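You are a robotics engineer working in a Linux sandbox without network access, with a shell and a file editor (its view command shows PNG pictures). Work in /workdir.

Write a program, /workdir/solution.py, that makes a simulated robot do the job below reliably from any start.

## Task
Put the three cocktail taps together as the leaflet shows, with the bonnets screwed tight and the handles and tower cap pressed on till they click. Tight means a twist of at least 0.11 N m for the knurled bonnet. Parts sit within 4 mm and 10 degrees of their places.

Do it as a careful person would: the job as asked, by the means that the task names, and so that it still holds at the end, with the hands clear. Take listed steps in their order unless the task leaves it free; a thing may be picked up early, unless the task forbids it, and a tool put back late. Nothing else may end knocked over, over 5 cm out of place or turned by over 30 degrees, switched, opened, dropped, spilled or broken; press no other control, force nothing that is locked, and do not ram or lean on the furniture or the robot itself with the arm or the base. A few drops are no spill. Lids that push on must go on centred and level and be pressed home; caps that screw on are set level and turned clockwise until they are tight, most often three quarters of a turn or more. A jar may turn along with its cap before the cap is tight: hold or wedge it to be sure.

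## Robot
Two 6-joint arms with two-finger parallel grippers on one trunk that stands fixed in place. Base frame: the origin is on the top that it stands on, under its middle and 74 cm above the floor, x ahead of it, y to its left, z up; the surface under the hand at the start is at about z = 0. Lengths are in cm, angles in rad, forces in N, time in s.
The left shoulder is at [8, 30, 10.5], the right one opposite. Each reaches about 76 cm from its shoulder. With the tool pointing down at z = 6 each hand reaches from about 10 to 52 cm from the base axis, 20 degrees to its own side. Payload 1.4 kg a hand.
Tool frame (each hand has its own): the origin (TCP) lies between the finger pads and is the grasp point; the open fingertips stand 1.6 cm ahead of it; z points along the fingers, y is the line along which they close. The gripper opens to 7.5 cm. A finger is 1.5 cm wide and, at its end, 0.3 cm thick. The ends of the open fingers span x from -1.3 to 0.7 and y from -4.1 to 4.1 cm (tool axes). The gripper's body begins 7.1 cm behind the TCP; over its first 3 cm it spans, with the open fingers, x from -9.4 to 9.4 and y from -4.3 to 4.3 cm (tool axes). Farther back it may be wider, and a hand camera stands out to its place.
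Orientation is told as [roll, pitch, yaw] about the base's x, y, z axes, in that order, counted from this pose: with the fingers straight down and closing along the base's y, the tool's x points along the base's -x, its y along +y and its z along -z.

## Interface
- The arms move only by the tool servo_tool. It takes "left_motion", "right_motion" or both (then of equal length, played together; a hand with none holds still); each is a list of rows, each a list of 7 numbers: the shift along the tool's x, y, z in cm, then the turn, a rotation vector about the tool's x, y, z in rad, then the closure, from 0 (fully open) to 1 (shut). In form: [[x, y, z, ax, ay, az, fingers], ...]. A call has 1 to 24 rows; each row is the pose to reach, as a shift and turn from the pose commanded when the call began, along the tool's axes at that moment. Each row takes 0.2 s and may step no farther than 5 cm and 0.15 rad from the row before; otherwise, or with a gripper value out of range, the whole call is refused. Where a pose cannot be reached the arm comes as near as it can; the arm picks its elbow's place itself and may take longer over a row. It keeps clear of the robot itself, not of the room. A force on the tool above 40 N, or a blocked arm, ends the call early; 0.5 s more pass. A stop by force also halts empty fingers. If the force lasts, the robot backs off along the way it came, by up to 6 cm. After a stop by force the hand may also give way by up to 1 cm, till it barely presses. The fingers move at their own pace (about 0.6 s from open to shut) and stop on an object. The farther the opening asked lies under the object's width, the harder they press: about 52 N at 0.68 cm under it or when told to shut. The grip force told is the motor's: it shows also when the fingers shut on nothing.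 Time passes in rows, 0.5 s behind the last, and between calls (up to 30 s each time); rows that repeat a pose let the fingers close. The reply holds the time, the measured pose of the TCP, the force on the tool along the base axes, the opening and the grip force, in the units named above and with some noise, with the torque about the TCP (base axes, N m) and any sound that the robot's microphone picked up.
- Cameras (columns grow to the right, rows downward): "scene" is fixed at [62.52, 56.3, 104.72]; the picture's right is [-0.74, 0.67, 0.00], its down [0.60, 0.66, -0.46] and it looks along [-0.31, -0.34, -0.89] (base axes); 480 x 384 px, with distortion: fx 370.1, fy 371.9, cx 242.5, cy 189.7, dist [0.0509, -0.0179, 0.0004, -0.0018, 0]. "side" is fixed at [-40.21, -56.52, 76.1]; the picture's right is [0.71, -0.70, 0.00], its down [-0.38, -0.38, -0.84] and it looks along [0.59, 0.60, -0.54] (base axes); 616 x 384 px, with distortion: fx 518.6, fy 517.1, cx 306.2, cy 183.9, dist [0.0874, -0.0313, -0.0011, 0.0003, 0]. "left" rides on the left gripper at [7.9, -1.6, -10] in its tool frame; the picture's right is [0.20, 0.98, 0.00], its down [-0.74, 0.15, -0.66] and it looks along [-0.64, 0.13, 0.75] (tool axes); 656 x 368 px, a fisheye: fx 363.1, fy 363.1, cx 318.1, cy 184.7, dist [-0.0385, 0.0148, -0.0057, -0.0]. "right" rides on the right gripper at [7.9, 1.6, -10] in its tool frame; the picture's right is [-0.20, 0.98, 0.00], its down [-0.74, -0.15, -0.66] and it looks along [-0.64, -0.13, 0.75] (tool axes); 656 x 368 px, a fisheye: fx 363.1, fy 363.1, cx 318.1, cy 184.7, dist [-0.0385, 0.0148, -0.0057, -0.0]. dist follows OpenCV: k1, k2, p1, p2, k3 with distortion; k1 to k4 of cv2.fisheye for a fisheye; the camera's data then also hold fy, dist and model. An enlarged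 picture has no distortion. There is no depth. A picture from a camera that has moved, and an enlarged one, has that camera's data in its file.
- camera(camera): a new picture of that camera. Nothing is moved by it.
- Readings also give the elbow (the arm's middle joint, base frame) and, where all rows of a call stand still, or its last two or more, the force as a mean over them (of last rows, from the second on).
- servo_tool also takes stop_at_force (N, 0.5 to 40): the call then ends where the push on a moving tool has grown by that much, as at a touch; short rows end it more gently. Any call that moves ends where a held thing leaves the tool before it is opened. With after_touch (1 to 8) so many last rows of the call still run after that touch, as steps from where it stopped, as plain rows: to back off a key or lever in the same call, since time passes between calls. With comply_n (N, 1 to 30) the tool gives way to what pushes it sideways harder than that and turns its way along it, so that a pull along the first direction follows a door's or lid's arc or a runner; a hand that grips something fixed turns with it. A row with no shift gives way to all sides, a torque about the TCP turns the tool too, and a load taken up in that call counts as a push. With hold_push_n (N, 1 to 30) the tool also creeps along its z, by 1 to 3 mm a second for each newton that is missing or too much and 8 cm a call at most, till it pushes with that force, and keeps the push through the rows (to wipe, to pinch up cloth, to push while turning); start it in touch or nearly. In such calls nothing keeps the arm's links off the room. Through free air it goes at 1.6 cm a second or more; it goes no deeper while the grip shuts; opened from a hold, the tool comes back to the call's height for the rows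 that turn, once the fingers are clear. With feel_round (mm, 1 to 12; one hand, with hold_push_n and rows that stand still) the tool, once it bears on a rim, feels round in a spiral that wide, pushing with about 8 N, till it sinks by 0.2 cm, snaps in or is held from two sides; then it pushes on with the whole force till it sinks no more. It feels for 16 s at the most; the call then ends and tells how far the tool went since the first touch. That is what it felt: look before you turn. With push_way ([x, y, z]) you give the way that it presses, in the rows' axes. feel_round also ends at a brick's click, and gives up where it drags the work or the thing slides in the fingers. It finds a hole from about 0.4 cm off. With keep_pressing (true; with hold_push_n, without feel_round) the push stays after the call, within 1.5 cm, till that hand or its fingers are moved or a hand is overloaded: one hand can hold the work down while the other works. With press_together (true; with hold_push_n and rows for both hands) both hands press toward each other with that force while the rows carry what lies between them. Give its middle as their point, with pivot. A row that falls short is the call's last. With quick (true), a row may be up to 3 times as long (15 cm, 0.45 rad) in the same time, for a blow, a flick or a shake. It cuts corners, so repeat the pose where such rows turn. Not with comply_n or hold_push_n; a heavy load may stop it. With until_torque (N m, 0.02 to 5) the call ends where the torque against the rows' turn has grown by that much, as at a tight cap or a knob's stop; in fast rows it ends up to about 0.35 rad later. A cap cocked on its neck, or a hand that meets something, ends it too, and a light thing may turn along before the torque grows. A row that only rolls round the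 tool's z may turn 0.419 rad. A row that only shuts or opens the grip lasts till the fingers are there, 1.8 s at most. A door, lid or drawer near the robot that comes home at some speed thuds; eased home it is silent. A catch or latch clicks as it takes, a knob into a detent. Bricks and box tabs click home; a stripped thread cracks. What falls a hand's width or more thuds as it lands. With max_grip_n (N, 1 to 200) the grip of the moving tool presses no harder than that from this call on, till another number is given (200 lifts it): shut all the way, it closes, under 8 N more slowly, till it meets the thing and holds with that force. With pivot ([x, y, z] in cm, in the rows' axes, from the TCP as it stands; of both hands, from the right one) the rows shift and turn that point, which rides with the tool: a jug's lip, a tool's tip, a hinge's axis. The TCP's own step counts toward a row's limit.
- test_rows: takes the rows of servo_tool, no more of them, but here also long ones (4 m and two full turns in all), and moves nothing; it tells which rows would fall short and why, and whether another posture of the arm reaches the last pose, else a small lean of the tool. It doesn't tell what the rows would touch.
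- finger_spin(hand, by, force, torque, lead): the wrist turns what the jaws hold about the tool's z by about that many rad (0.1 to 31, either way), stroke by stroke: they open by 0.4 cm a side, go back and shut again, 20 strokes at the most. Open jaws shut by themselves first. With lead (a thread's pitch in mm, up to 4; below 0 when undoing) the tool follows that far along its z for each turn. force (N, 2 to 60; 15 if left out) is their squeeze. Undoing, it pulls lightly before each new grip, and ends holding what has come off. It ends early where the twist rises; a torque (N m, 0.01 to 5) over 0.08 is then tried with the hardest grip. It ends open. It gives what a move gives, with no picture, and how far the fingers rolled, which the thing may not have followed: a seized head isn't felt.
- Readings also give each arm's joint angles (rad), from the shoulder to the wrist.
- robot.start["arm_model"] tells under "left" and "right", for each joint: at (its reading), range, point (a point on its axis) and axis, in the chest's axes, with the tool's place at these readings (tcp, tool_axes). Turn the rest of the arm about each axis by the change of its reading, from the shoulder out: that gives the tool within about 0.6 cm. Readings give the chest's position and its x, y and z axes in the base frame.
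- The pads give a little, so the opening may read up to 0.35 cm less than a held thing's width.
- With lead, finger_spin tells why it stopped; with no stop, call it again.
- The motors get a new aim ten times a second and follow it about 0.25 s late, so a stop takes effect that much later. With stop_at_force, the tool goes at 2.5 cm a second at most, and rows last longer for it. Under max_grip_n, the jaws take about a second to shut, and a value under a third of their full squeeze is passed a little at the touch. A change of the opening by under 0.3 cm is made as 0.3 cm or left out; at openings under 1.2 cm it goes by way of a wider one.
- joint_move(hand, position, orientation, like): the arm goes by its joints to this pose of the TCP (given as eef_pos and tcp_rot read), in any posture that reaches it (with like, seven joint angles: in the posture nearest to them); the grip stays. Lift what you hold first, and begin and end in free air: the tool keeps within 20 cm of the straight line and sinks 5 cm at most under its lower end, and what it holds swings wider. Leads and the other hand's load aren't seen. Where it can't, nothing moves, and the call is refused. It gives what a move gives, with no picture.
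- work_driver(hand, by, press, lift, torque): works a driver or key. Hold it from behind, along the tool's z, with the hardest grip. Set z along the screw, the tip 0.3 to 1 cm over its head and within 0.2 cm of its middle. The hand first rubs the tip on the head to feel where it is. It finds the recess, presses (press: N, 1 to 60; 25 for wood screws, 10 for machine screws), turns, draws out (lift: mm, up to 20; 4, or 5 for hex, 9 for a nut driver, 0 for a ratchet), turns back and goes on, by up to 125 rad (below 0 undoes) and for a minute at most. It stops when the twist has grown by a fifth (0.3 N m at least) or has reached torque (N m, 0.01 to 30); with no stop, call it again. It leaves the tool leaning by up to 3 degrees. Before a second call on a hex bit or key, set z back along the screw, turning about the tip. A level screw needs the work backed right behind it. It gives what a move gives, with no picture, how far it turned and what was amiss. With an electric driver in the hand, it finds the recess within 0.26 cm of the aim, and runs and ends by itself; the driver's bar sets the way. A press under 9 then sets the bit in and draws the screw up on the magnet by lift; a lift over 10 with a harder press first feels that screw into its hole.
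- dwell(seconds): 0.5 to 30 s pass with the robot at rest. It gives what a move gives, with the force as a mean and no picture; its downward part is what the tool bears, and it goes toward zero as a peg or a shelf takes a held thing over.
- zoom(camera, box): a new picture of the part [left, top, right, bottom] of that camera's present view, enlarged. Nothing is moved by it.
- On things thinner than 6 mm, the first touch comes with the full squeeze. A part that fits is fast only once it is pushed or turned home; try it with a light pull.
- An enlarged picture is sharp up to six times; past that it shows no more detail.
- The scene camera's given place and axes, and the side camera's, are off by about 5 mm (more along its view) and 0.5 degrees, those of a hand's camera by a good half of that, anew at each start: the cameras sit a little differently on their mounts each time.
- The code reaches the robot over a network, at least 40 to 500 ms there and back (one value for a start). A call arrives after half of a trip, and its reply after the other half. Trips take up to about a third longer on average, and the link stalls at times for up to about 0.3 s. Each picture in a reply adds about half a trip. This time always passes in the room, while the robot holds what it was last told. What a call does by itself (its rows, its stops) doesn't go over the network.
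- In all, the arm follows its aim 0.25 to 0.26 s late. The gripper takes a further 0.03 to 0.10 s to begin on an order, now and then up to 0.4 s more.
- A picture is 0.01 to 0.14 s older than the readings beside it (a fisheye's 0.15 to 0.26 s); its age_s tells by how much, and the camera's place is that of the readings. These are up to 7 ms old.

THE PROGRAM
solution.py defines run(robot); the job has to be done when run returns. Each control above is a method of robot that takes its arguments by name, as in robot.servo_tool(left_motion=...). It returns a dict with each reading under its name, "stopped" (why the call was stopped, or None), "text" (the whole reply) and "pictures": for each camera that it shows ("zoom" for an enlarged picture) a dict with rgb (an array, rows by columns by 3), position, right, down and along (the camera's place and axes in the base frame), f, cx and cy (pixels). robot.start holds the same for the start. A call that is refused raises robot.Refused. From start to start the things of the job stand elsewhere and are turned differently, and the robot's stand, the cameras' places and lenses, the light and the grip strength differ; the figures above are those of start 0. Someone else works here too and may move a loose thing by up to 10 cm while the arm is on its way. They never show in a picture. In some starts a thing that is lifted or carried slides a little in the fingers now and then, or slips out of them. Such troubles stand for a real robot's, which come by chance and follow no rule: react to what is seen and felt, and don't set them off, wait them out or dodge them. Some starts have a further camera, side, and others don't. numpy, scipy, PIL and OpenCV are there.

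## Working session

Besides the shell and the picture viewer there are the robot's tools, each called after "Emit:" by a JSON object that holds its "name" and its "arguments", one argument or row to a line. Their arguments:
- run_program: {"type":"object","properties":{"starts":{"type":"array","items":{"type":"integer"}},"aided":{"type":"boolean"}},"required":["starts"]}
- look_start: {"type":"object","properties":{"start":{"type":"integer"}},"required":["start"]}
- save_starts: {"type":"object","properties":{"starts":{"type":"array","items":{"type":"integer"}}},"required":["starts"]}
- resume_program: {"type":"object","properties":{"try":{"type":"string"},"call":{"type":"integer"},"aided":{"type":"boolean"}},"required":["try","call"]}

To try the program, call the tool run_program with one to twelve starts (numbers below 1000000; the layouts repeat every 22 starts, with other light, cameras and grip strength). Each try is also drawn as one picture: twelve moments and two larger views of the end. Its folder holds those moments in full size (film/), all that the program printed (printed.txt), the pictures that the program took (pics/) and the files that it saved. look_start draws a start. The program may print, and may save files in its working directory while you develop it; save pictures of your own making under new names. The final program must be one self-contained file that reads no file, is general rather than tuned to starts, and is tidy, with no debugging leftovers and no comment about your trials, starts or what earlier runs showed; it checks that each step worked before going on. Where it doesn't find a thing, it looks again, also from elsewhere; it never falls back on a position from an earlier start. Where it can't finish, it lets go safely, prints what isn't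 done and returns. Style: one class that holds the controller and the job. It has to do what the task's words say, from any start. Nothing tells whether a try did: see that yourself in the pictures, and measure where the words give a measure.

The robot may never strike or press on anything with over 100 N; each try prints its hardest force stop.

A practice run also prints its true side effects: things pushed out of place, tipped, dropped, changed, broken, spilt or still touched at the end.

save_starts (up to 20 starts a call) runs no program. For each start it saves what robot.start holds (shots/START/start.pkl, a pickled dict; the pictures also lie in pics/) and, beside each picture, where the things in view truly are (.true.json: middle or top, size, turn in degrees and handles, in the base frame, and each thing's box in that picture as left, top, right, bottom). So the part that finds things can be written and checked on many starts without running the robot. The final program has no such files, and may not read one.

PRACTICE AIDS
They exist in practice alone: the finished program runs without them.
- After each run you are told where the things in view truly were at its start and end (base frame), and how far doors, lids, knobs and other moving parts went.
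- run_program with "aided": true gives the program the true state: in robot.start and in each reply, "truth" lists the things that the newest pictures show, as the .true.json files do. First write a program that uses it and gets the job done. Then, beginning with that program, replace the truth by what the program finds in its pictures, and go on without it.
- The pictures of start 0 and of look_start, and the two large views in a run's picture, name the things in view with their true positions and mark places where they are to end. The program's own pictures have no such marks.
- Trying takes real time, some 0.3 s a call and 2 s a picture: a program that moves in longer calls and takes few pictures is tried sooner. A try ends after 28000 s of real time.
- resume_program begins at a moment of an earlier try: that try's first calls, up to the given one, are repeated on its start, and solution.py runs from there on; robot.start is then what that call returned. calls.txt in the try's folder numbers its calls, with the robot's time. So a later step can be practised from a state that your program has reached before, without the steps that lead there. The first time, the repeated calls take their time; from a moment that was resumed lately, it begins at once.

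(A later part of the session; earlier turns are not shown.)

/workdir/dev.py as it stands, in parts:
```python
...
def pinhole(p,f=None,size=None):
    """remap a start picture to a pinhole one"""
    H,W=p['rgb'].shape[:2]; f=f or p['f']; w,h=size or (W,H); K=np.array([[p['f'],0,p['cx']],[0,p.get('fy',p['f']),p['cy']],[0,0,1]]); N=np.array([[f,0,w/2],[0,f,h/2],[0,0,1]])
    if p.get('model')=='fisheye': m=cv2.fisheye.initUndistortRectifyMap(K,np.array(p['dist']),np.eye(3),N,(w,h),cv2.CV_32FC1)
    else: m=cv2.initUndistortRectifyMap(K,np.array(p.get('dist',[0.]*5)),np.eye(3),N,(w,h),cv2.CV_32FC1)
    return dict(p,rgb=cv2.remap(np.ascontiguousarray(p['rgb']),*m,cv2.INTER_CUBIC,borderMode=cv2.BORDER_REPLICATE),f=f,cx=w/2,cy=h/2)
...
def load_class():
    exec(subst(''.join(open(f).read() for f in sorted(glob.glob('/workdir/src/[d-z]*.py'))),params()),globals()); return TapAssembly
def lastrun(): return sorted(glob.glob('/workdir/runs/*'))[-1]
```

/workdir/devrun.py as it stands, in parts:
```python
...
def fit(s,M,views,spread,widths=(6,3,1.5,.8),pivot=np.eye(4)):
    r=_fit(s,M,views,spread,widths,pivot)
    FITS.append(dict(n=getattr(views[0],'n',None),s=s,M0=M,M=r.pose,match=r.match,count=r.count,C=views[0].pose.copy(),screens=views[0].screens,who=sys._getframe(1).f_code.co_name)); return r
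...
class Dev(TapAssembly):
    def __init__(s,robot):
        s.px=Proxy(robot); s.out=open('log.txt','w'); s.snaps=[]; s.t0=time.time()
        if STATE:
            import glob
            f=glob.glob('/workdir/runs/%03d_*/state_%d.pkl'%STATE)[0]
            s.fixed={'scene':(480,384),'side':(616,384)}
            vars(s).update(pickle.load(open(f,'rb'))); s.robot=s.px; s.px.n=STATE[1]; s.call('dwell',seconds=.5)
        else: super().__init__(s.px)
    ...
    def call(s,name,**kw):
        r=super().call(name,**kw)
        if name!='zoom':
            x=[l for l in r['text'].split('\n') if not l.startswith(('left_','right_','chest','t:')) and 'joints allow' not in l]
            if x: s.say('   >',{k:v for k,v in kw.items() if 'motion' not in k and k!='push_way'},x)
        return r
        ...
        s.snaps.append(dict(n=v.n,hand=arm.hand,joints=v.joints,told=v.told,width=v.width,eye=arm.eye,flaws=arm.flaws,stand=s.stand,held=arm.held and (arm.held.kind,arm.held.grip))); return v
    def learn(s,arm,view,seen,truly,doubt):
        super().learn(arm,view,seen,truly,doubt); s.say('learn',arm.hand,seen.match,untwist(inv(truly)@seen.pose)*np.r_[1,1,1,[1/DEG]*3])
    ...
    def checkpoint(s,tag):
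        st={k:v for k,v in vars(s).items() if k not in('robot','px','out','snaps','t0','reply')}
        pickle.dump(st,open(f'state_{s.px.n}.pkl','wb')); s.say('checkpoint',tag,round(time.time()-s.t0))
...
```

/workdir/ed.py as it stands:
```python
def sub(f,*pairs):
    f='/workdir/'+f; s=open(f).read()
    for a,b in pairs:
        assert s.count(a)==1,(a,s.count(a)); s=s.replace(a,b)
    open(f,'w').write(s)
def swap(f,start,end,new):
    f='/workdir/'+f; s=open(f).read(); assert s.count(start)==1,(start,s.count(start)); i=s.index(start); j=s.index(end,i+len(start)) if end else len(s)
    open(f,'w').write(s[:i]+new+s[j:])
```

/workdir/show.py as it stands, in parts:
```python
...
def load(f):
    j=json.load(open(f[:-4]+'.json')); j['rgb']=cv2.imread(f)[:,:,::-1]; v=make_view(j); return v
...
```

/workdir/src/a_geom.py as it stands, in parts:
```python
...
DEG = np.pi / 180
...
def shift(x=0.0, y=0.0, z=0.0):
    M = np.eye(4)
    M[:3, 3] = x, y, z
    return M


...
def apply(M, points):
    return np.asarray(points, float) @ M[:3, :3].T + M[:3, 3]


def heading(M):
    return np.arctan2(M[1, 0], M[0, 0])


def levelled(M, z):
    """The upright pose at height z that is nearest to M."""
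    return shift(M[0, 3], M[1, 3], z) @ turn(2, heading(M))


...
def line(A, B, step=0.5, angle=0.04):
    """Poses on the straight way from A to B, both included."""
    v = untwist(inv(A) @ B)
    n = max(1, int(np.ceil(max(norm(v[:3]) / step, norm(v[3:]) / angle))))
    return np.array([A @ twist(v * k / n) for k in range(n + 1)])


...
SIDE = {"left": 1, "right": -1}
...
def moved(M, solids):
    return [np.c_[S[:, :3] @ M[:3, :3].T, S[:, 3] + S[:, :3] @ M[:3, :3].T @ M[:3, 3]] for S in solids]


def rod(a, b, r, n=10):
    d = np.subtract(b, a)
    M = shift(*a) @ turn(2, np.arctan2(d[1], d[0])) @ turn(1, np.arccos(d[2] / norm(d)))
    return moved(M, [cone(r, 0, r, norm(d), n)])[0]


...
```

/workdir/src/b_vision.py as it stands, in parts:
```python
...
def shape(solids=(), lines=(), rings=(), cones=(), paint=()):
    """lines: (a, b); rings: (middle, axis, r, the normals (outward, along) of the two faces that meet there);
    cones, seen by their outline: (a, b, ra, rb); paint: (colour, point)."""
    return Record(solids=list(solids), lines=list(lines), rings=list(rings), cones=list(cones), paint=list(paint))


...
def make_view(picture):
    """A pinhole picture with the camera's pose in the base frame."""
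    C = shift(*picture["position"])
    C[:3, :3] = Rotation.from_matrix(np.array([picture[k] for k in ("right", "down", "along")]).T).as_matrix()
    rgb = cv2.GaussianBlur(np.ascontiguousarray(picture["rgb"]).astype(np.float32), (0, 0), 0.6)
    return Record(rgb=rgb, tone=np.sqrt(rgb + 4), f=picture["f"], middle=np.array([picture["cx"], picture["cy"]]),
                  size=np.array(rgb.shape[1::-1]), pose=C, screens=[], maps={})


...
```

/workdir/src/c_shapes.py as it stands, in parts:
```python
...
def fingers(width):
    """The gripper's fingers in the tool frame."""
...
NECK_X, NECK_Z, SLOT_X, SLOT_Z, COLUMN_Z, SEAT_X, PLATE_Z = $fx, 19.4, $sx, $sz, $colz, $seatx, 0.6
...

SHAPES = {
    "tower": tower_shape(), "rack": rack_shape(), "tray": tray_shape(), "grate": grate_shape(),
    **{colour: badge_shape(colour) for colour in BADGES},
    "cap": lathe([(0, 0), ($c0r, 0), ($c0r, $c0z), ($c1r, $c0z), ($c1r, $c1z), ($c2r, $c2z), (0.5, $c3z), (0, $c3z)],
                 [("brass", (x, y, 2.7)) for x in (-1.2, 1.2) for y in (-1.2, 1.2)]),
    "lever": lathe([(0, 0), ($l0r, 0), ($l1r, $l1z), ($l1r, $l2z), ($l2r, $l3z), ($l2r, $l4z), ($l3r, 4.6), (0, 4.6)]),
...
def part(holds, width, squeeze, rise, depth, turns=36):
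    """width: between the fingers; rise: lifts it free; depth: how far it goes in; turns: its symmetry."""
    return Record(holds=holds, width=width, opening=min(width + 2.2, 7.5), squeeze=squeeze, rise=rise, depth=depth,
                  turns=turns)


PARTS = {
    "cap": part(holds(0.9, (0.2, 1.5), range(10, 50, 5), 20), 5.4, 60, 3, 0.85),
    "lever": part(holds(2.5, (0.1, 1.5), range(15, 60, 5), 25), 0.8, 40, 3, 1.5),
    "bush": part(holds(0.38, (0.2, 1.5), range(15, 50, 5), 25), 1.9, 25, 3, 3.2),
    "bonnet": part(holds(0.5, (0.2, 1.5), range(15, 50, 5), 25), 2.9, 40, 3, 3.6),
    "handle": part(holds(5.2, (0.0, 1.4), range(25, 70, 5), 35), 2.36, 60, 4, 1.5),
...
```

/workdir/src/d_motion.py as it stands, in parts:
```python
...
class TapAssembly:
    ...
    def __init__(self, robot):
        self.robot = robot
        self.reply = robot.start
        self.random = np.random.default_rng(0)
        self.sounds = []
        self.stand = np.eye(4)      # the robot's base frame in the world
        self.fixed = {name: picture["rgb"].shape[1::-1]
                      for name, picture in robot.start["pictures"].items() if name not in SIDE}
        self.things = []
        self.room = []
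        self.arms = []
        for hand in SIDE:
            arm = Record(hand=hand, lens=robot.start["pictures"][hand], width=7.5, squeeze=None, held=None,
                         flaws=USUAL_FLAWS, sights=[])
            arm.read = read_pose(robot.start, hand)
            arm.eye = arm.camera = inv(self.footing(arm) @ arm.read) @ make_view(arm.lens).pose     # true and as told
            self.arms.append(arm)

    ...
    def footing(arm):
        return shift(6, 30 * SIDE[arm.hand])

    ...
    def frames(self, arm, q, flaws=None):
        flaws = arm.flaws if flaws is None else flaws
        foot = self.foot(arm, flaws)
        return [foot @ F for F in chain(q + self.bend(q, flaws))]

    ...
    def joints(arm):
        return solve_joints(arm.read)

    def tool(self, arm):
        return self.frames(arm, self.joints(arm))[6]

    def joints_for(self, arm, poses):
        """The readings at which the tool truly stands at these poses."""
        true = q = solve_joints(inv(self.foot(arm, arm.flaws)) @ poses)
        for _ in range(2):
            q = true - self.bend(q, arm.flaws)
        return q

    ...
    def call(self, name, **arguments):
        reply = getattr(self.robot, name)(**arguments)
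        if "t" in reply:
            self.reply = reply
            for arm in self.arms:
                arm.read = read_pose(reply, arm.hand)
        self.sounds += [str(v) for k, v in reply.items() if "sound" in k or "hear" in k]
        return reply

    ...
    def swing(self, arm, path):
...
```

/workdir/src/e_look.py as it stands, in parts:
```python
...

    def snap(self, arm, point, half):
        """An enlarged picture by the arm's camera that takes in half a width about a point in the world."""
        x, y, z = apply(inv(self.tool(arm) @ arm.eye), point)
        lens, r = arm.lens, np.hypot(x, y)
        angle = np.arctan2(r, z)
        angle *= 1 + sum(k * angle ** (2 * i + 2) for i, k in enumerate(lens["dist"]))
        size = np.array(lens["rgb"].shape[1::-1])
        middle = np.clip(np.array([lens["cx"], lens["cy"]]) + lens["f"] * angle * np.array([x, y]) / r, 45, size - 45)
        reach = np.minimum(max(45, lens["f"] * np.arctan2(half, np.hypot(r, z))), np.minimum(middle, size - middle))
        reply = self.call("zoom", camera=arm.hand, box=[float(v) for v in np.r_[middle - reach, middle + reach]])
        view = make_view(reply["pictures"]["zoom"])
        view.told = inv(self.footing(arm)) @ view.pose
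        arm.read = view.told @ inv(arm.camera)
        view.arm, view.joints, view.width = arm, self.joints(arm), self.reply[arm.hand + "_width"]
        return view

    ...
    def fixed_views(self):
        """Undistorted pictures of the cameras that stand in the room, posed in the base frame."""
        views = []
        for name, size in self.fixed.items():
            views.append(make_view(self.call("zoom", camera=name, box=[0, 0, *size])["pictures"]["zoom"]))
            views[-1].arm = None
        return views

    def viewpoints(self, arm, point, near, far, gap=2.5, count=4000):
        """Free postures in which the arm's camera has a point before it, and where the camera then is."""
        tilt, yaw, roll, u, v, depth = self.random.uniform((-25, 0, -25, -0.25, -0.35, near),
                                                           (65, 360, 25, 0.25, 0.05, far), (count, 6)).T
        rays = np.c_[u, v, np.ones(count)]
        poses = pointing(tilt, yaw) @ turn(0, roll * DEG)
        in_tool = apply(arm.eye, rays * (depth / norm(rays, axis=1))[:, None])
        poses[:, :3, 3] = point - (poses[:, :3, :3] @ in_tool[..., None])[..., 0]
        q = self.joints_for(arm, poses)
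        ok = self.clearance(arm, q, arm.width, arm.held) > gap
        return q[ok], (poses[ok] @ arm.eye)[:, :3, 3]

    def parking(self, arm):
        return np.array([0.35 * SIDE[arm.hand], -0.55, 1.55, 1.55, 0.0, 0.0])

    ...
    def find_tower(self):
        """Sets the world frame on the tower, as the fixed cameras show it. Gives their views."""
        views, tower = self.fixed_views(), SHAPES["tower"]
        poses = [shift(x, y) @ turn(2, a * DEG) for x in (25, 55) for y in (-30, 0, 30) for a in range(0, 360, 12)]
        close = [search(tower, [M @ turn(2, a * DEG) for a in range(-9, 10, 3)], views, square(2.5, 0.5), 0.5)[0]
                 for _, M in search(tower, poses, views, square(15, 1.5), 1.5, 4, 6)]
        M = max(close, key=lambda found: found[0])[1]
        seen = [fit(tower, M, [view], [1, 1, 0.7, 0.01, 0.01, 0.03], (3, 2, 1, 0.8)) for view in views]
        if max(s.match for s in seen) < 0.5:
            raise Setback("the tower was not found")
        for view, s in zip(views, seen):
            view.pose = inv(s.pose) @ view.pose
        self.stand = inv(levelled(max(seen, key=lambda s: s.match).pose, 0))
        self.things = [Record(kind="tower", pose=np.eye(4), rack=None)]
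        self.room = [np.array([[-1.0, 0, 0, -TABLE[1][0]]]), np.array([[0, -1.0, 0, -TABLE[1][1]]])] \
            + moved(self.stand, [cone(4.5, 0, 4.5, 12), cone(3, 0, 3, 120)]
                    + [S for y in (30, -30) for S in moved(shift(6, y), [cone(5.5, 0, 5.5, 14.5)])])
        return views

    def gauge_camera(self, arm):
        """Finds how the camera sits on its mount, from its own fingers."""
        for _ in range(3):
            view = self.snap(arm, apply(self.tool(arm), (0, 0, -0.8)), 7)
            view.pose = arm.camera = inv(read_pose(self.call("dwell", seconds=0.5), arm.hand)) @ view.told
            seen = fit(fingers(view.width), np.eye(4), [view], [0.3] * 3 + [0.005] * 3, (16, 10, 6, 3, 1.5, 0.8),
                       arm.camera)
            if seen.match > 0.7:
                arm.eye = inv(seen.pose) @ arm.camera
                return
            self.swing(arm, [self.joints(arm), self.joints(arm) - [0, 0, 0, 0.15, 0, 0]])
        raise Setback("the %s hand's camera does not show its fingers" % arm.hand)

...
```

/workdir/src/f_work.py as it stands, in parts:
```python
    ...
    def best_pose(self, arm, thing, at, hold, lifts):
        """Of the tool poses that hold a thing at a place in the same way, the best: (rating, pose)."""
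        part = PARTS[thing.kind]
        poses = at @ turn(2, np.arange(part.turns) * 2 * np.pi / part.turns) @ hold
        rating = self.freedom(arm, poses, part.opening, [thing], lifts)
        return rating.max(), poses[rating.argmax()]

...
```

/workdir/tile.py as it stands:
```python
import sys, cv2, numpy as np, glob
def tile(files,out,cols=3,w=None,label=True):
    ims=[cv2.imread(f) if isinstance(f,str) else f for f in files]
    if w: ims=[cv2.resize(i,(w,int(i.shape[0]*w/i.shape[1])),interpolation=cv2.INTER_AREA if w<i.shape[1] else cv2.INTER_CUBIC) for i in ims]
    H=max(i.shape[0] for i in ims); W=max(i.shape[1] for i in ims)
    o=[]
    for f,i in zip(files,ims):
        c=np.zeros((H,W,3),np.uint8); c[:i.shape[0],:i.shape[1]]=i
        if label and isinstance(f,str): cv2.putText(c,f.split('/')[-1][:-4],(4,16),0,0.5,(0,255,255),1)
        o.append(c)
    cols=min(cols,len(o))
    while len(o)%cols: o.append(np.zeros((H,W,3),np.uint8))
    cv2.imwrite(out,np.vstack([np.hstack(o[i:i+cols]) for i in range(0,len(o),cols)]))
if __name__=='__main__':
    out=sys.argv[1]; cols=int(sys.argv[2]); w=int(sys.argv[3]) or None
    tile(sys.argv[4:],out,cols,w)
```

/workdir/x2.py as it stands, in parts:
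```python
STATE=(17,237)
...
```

View /workdir/view/a.png

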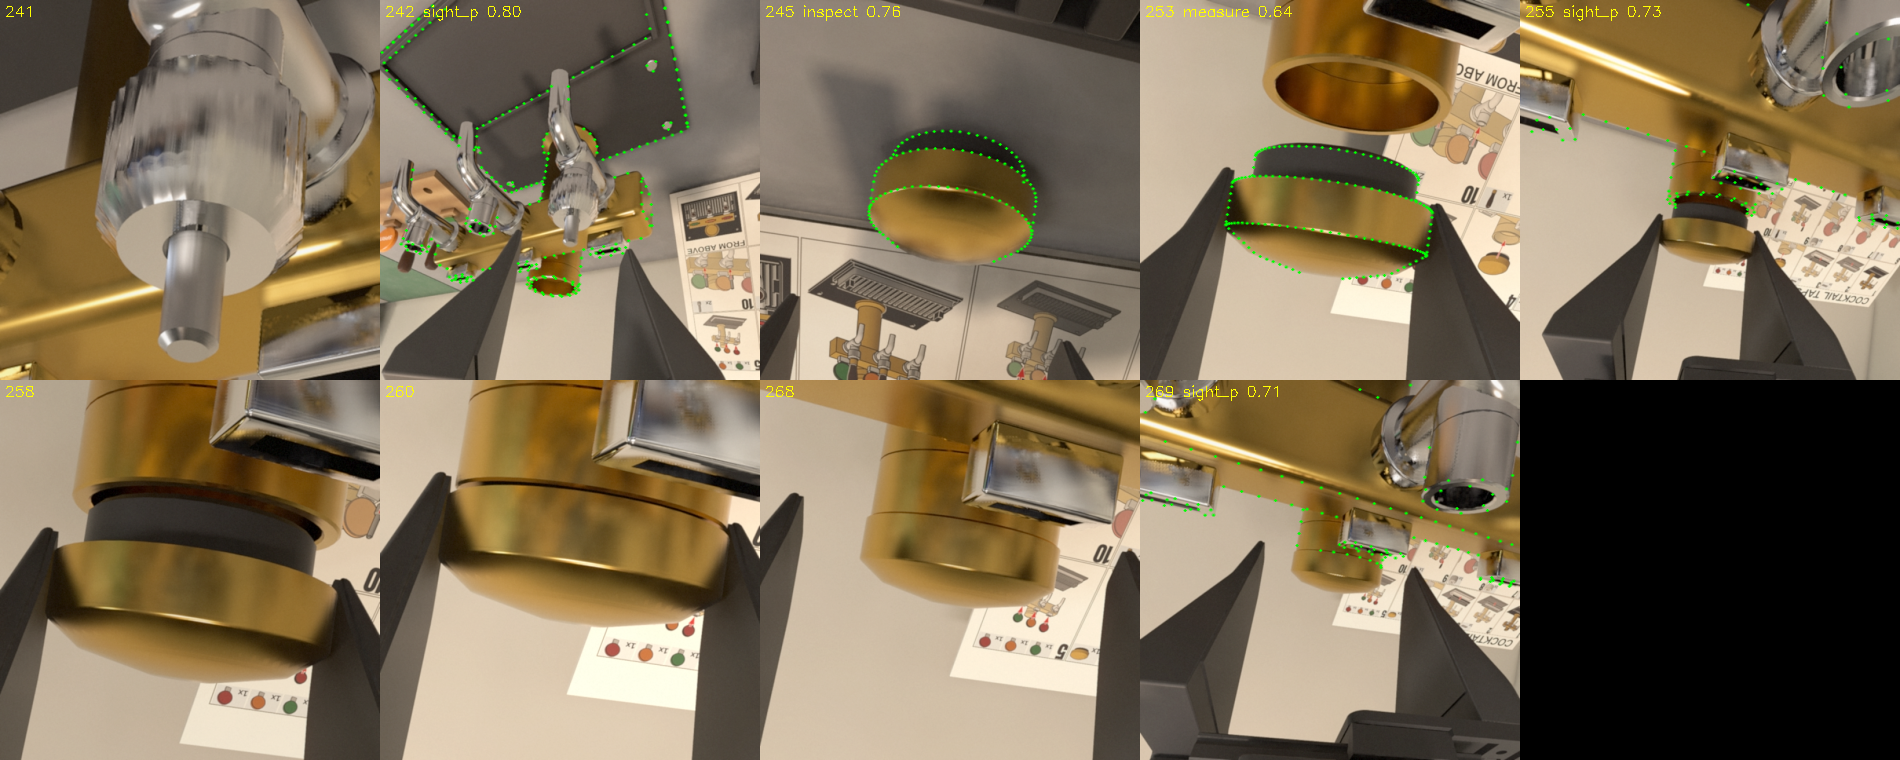

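```bash
cd /workdir; cat >> dev.py <<'E'
def state(run,n):
    T=load_class(); d=T.__new__(T); vars(d).update(pickle.load(open(glob.glob('/workdir/runs/%03d_*/state_%d.pkl'%(run,n))[0],'rb'))); return d
E
cat > t1.py <<'E'
from dev import *
d=state(18,269)
for kind,y in (('red',7.8),('orange',0),('green',-7.8)):
  thing=[t for t in d.things if t.kind==kind][0]; goal=shift(SLOT_X,y,SLOT_Z-1.3); part=PARTS[kind]
  print(kind,thing.pose[:3,3],heading(thing.pose)/DEG)
  for arm in d.arms:
    for cost,hold in part.holds:
        take,P=d.best_pose(arm,thing,thing.pose,hold,[(0,0),(3,3),(part.rise,0)]); put,Q=d.best_pose(arm,thing,goal,hold,[(0,0),(part.depth+1.5,0),(1,3)])
        if (take>-9 or put>-9) and kind!='orange': print(arm.hand,round(np.arccos(-hold[2,2])/DEG),round(hold[1,2],1),round(take,1),round(put,1),d.joints_for(arm,P),d.joints_for(arm,Q))
E
python3 t1.py
```

```text
red [  1.236 -32.101   1.4  ] -9.085283132452762
left 50 -0.8 -0.6 -9.0 [-0.85   1.023  0.46   0.974  0.643  0.646] [-0.022  0.085  1.159  1.864  0.877  1.533]
left 55 -0.8 -0.1 -9.0 [-0.832  0.938  0.676  0.765  0.707  0.608] [0.022 0.09  1.196 1.882 0.964 1.608]
right 15 0.3 3.4 -9.0 [ 0.208  0.284  1.483  1.278 -0.269 -1.119] [nan nan nan nan nan nan]
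right 20 0.3 3.4 -9.0 [ 0.164  0.258  1.522  1.245 -0.355 -1.155] [nan nan nan nan nan nan]
right 25 0.4 3.4 -9.0 [ 0.119  0.239  1.559  1.214 -0.443 -1.191] [nan nan nan nan nan nan]
right 30 0.5 3.4 -9.0 [ 0.074  0.225  1.593  1.187 -0.533 -1.228] [nan nan nan nan nan nan]
right 35 0.6 2.7 -9.0 [ 0.028  0.218  1.624  1.164 -0.623 -1.267] [nan nan nan nan nan nan]
right 40 0.6 2.2 -9.0 [-0.016  0.217  1.653  1.145 -0.714 -1.307] [nan nan nan nan nan nan]
right 45 0.7 1.7 -9.0 [-0.059  0.224  1.678  1.132 -0.805 -1.35 ] [nan nan nan nan nan nan]
right 50 0.8 1.2 -9.0 [-0.1    0.237  1.699  1.124 -0.896 -1.398] [ 0.902  0.713  0.338  1.31  -0.511 -0.387]
right 55 0.8 -0.1 2.0 [-0.139  0.259  1.715  1.125 -0.986 -1.452] [ 0.885  0.562  0.658  1.055 -0.56  -0.354]
orange [  0.125 -38.999   1.4  ] -9.085283132452762
green [  2.346 -25.202   1.4  ] -9.085283132452762
left 40 -0.6 2.2 3.4 [-0.786  0.935  0.53   1.19   0.559  0.801] [-0.59   0.209  0.966  1.506  0.574  0.842]
left 45 -0.7 3.4 2.5 [-0.764  0.856  0.713  1.025  0.632  0.784] [-0.555  0.15   1.078  1.406  0.655  0.841]
left 50 -0.8 3.4 2.4 [-0.742  0.799  0.86   0.87   0.705  0.76 ] [-0.52   0.096  1.184  1.303  0.738  0.832]
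left 55 -0.8 2.3 1.6 [-0.721  0.757  0.987  0.714  0.777  0.725] [-0.486  0.048  1.287  1.194  0.82   0.815]
right 15 0.3 3.4 -9.0 [ 0.379  0.392  1.336  1.274 -0.25  -0.943] [nan nan nan nan nan nan]
right 20 0.3 3.4 -9.0 [ 0.342  0.351  1.4    1.213 -0.33  -0.968] [nan nan nan nan nan nan]
right 25 0.4 3.4 -9.0 [ 0.304  0.315  1.461  1.154 -0.413 -0.992] [nan nan nan nan nan nan]
right 30 0.5 3.2 -9.0 [ 0.265  0.285  1.519  1.097 -0.498 -1.014] [ 0.748  0.523  0.465  1.763 -0.4   -0.672]
right 35 0.6 2.0 -9.0 [ 0.225  0.261  1.574  1.04  -0.585 -1.034] [ 0.719  0.41   0.673  1.608 -0.47  -0.672]
right 40 0.6 -0.5 3.4 [ 0.185  0.243  1.628  0.983 -0.674 -1.053] [ 0.689  0.321  0.838  1.472 -0.542 -0.667]
right 45 0.7 -0.7 3.4 [ 0.147  0.23   1.678  0.926 -0.764 -1.07 ] [ 0.66   0.245  0.982  1.341 -0.614 -0.656]
right 50 0.8 -0.7 3.4 [ 0.109  0.225  1.726  0.868 -0.855 -1.083] [ 0.63   0.178  1.114  1.211 -0.687 -0.637]
right 55 0.8 -0.7 3.4 [ 0.072  0.225  1.772  0.807 -0.946 -1.094] [ 0.601  0.119  1.238  1.075 -0.76  -0.608]
```

```bash
cd /workdir; cat > t2.py <<'E'
from dev import *
TW=pickle.load(open('towers.pkl','rb'))
print(type(TW), TW[6] if isinstance(TW,dict) else TW[6])
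ims=[]
for S in (6,0,3,9):
    st=pickle.load(open(f'shots/{S}/start.pkl','rb'))
    for c in ('scene','side'):
        ims.append(cv2.resize(pinhole(st['pictures'][c])['rgb'][:,:,::-1],None,fx=1.5,fy=1.5,interpolation=cv2.INTER_CUBIC))
tile(ims,'view/a.png',2)
E
python3 t2.py
```

```text
<class 'dict'> [[ 1.    -0.003 -0.003 38.714]
 [ 0.003  1.    -0.002 11.732]
 [ 0.003  0.002  1.    -0.75 ]
 [ 0.     0.     0.     1.   ]]
```

View /workdir/view/a.png

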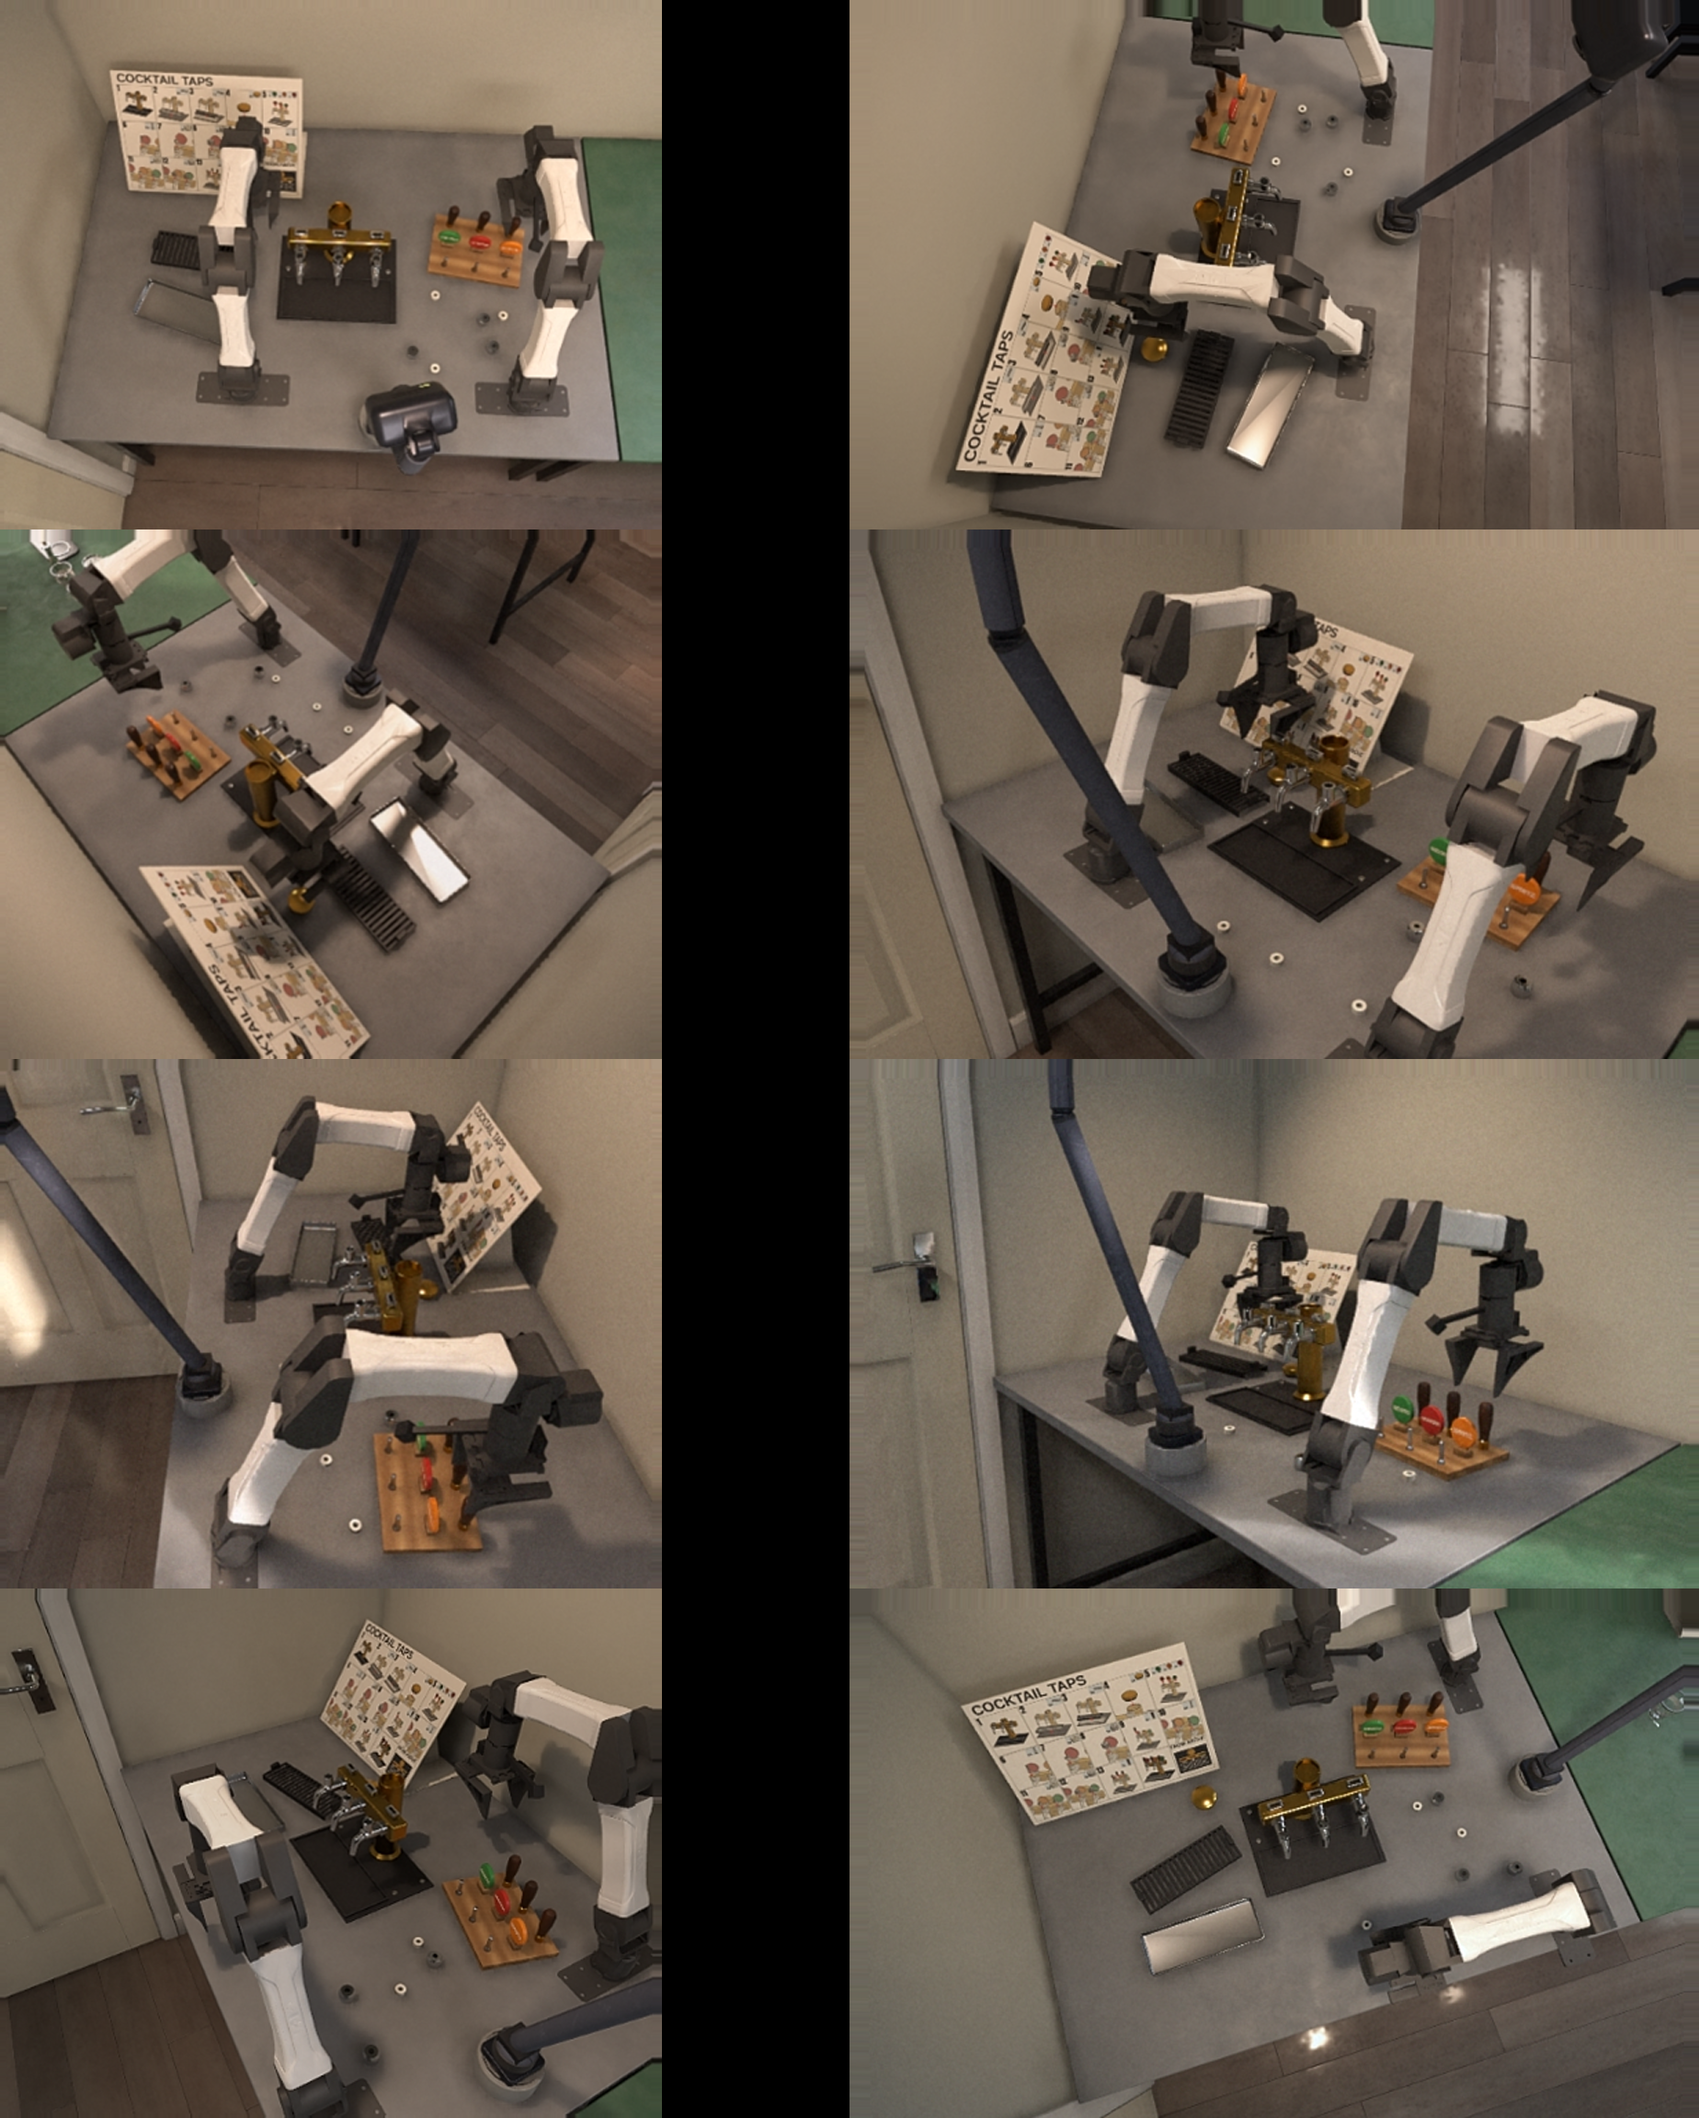

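```bash
cd /workdir; cat > t2.py <<'E'
from dev import *
TW=pickle.load(open('towers.pkl','rb'))
def fixed(S):
    st=pickle.load(open(f'shots/{S}/start.pkl','rb')); V=[]
    for c in ('scene','side'):
        v=make_view(pinhole(st['pictures'][c])); s=fit(SHAPES['tower'],TW[S],[v],[1,1,.7,.01,.01,.03],(4,3,2,1,.8)); v.pose=inv(s.pose)@v.pose; v.match=s.match; V.append(v)
    return V
if __name__=='__main__':
  V=fixed(6)
  def ray(v,p): 
    d=v.pose[:3,:3]@np.r_[(np.array(p)/1.4034-v.middle)/v.f,1]; return v.pose[:3,3],d/norm(d)
  P=[]
  for a,b in (((112,71),(110,478)),((308,80),(188,226)),((130,193),(255,487))):
    A=0;B=0
    for v,p in zip(V,(a,b)):
        o,d=ray(v,p); Q=np.eye(3)-np.outer(d,d); A=A+Q; B=B+Q@o
    P.append(np.linalg.solve(A,B)); print(P[-1])
  print(norm(P[0]-P[1]),norm(P[0]-P[2]))
E
python3 t2.py
```

```text
[28.511 51.151 27.242]
[29.216  9.237 25.66 ]
[13.581 51.643  1.366]
41.94947824510621 29.87786075499521
```

```bash
cd /workdir; python3 - <<'E'
from ed import *
swap('src/e_look.py','    def snap(self','    def viewpoints(','''    def zoom(self, camera, middle, reach):
        size = np.array(camera.lens["rgb"].shape[1::-1])
        middle = np.clip(np.array([camera.lens["cx"], camera.lens["cy"]]) + middle, 45, size - 45)
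        reach = np.minimum(reach, np.minimum(middle, size - middle))
        reply = self.call("zoom", camera=camera.name, box=[float(v) for v in np.r_[middle - reach, middle + reach]])
        return make_view(reply["pictures"]["zoom"])

    def snap(self, arm, point, half):
        """An enlarged picture by the arm's camera that takes in half a width about a point in the world."""
        x, y, z = apply(inv(self.tool(arm) @ arm.eye), point)
        f, r = arm.lens["f"], np.hypot(x, y)
        angle = np.arctan2(r, z)
        angle *= 1 + sum(k * angle ** (2 * i + 2) for i, k in enumerate(arm.lens["dist"]))
        view = self.zoom(arm, f * angle * np.array([x, y]) / r, max(45, f * np.arctan2(half, np.hypot(r, z))))
        view.told = inv(self.footing(arm)) @ view.pose
        arm.read = view.told @ inv(arm.camera)
        view.arm, view.joints, view.width = arm, self.joints(arm), self.reply[arm.name + "_width"]
        return view

    def overview(self, camera, point, half):
        """The same by a camera that stands in the room."""
        x, y, z = apply(inv(camera.pose), point) / camera.lens["f"]
        view = self.zoom(camera, np.array([x, y]) / z, max(30, half / z / camera.lens["f"] ** 0))
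        view.pose = camera.pose
        return view

    def situate(self, view, but=()):
        """Sets a view into the world as it is known now, with all that may hide something in it."""
        view.screens = [S for thing in self.things if not any(thing is b for b in but)
                        for S in moved(self.pose_of(thing), SHAPES[thing.kind].solids)]
        for arm in self.arms:
            F = self.frames(arm, self.joints(arm))
            if arm is view.arm:
                view.pose = F[6] @ arm.eye
            else:
                ends = [F[i][:3, 3] for i in range(5)] + [apply(F[6], (-4.35, 0, -7))]
                view.screens += [rod(a, b, 3.8, 6) for a, b in zip(ends, ends[1:])]
            view.screens += moved(F[6], fingers(self.reply[arm.name + "_width"]).solids)
        return view

    def pose_of(self, thing):
        return next((self.tool(arm) @ thing.grip for arm in self.arms if arm.held is thing), thing.pose)

''')
sub('src/e_look.py',('''        x, y, z = apply(inv(camera.pose), point) / camera.lens["f"]
        view = self.zoom(camera, np.array([x, y]) / z, max(30, half / z / camera.lens["f"] ** 0))
''','''        x, y, z = apply(inv(camera.pose), point)
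        scale = camera.lens["f"] / z
        view = self.zoom(camera, np.array([x, y]) * scale, max(30, half * scale))
'''),
('''        """Sets the world frame on the tower, as the fixed cameras show it. Gives their views."""
        views, tower = self.fixed_views(), SHAPES["tower"]
''','''        """Sets the world frame on the tower, as the room's cameras show it."""
        views, tower = [self.zoom(camera, 0, 999) for camera in self.cameras], SHAPES["tower"]
'''),
('''        for view, s in zip(views, seen):
            view.pose = inv(s.pose) @ view.pose
        self.stand = inv(levelled(max(seen, key=lambda s: s.match).pose, 0))
        self.things = [Record(kind="tower", pose=np.eye(4), rack=None)]
''','''        self.stand = inv(levelled(max(seen, key=lambda s: s.match).pose, 0))
        for camera, view, s in zip(self.cameras, views, seen):
            camera.pose = (inv(s.pose) if s.match > 0.5 else self.stand) @ view.pose
        self.things = [Record(kind="tower", pose=np.eye(4))]
'''),("        return views\n\n    def gauge_camera","\n    def gauge_camera"))
sub('src/d_motion.py',('''        self.fixed = {name: picture["rgb"].shape[1::-1]
                      for name, picture in robot.start["pictures"].items() if name not in SIDE}
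''','''        self.cameras = [Record(name=name, lens=picture)
                        for name, picture in robot.start["pictures"].items() if name not in SIDE]
'''),("Record(hand=hand,","Record(name=hand,"),
('''        self.sounds += [str(v) for k, v in reply.items() if "sound" in k or "hear" in k]
''','''        self.sounds += [line for line in reply["text"].splitlines() if line.startswith("heard")]
'''))
sub('src/b_vision.py',("pose=C, screens=[], maps={})","pose=C, arm=None, screens=[], maps={})"))
sub('src/c_shapes.py',('''SHAPES = {
''','''def leaflet_shape():
    corners = [(0, -21, 0.3), (0, 21, 0.3), (14.85, 21, 26), (14.85, -21, 26)]
    return shape(solids=[ConvexHull(corners + [(17, 21, 0), (17, -21, 0)]).equations * [1, 1, 1, -1]],
                 lines=zip(corners, corners[1:] + corners[:1]),
                 paint=[("white", (14.85 * k, y, 0.4 + 25.7 * k)) for k in (0.03, 0.5, 0.97) for y in (-20, -9, 9, 20)])


SHAPES = {
    "leaflet": leaflet_shape(),
'''))
import glob,re
for f in glob.glob('src/[d-z]*.py')+['devrun.py']:
    s=open(f).read(); s=s.replace('arm.hand','arm.name'); open(f,'w').write(s)
sub('devrun.py',("            s.fixed={'scene':(480,384),'side':(616,384)}\n",""),("s.robot=s.px; s.px.n=STATE[1];","[setattr(a,'name',a.hand) for a in s.arms if hasattr(a,'hand')]; s.robot=s.px; s.px.n=STATE[1];"),
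 ("    def learn(s,arm","    def overview(s,camera,point,half):\n        v=super().overview(camera,point,half); v.n=s.px.n; return v\n    def learn(s,arm"))
sub('dev.py',("'rb'))); return d","'rb'))); [setattr(a,'name',a.hand) for a in d.arms if hasattr(a,'hand')]; return d"))
E
cat > x3.py <<'E'
def experiment(d):
    for arm in d.arms:
        q=d.joints(arm); g=d.parking(arm); d.swing(arm,[q,np.r_[q[0],g[1:]],g])
    d.find_tower()
    for c in d.cameras:
        for x,y in product((-15,8),(-25,25)): d.overview(c,(x,y,0),24)
    d.checkpoint('surveyed')
E
python3 build.py devrun.py x3.py
```

```text
1160 lines
```

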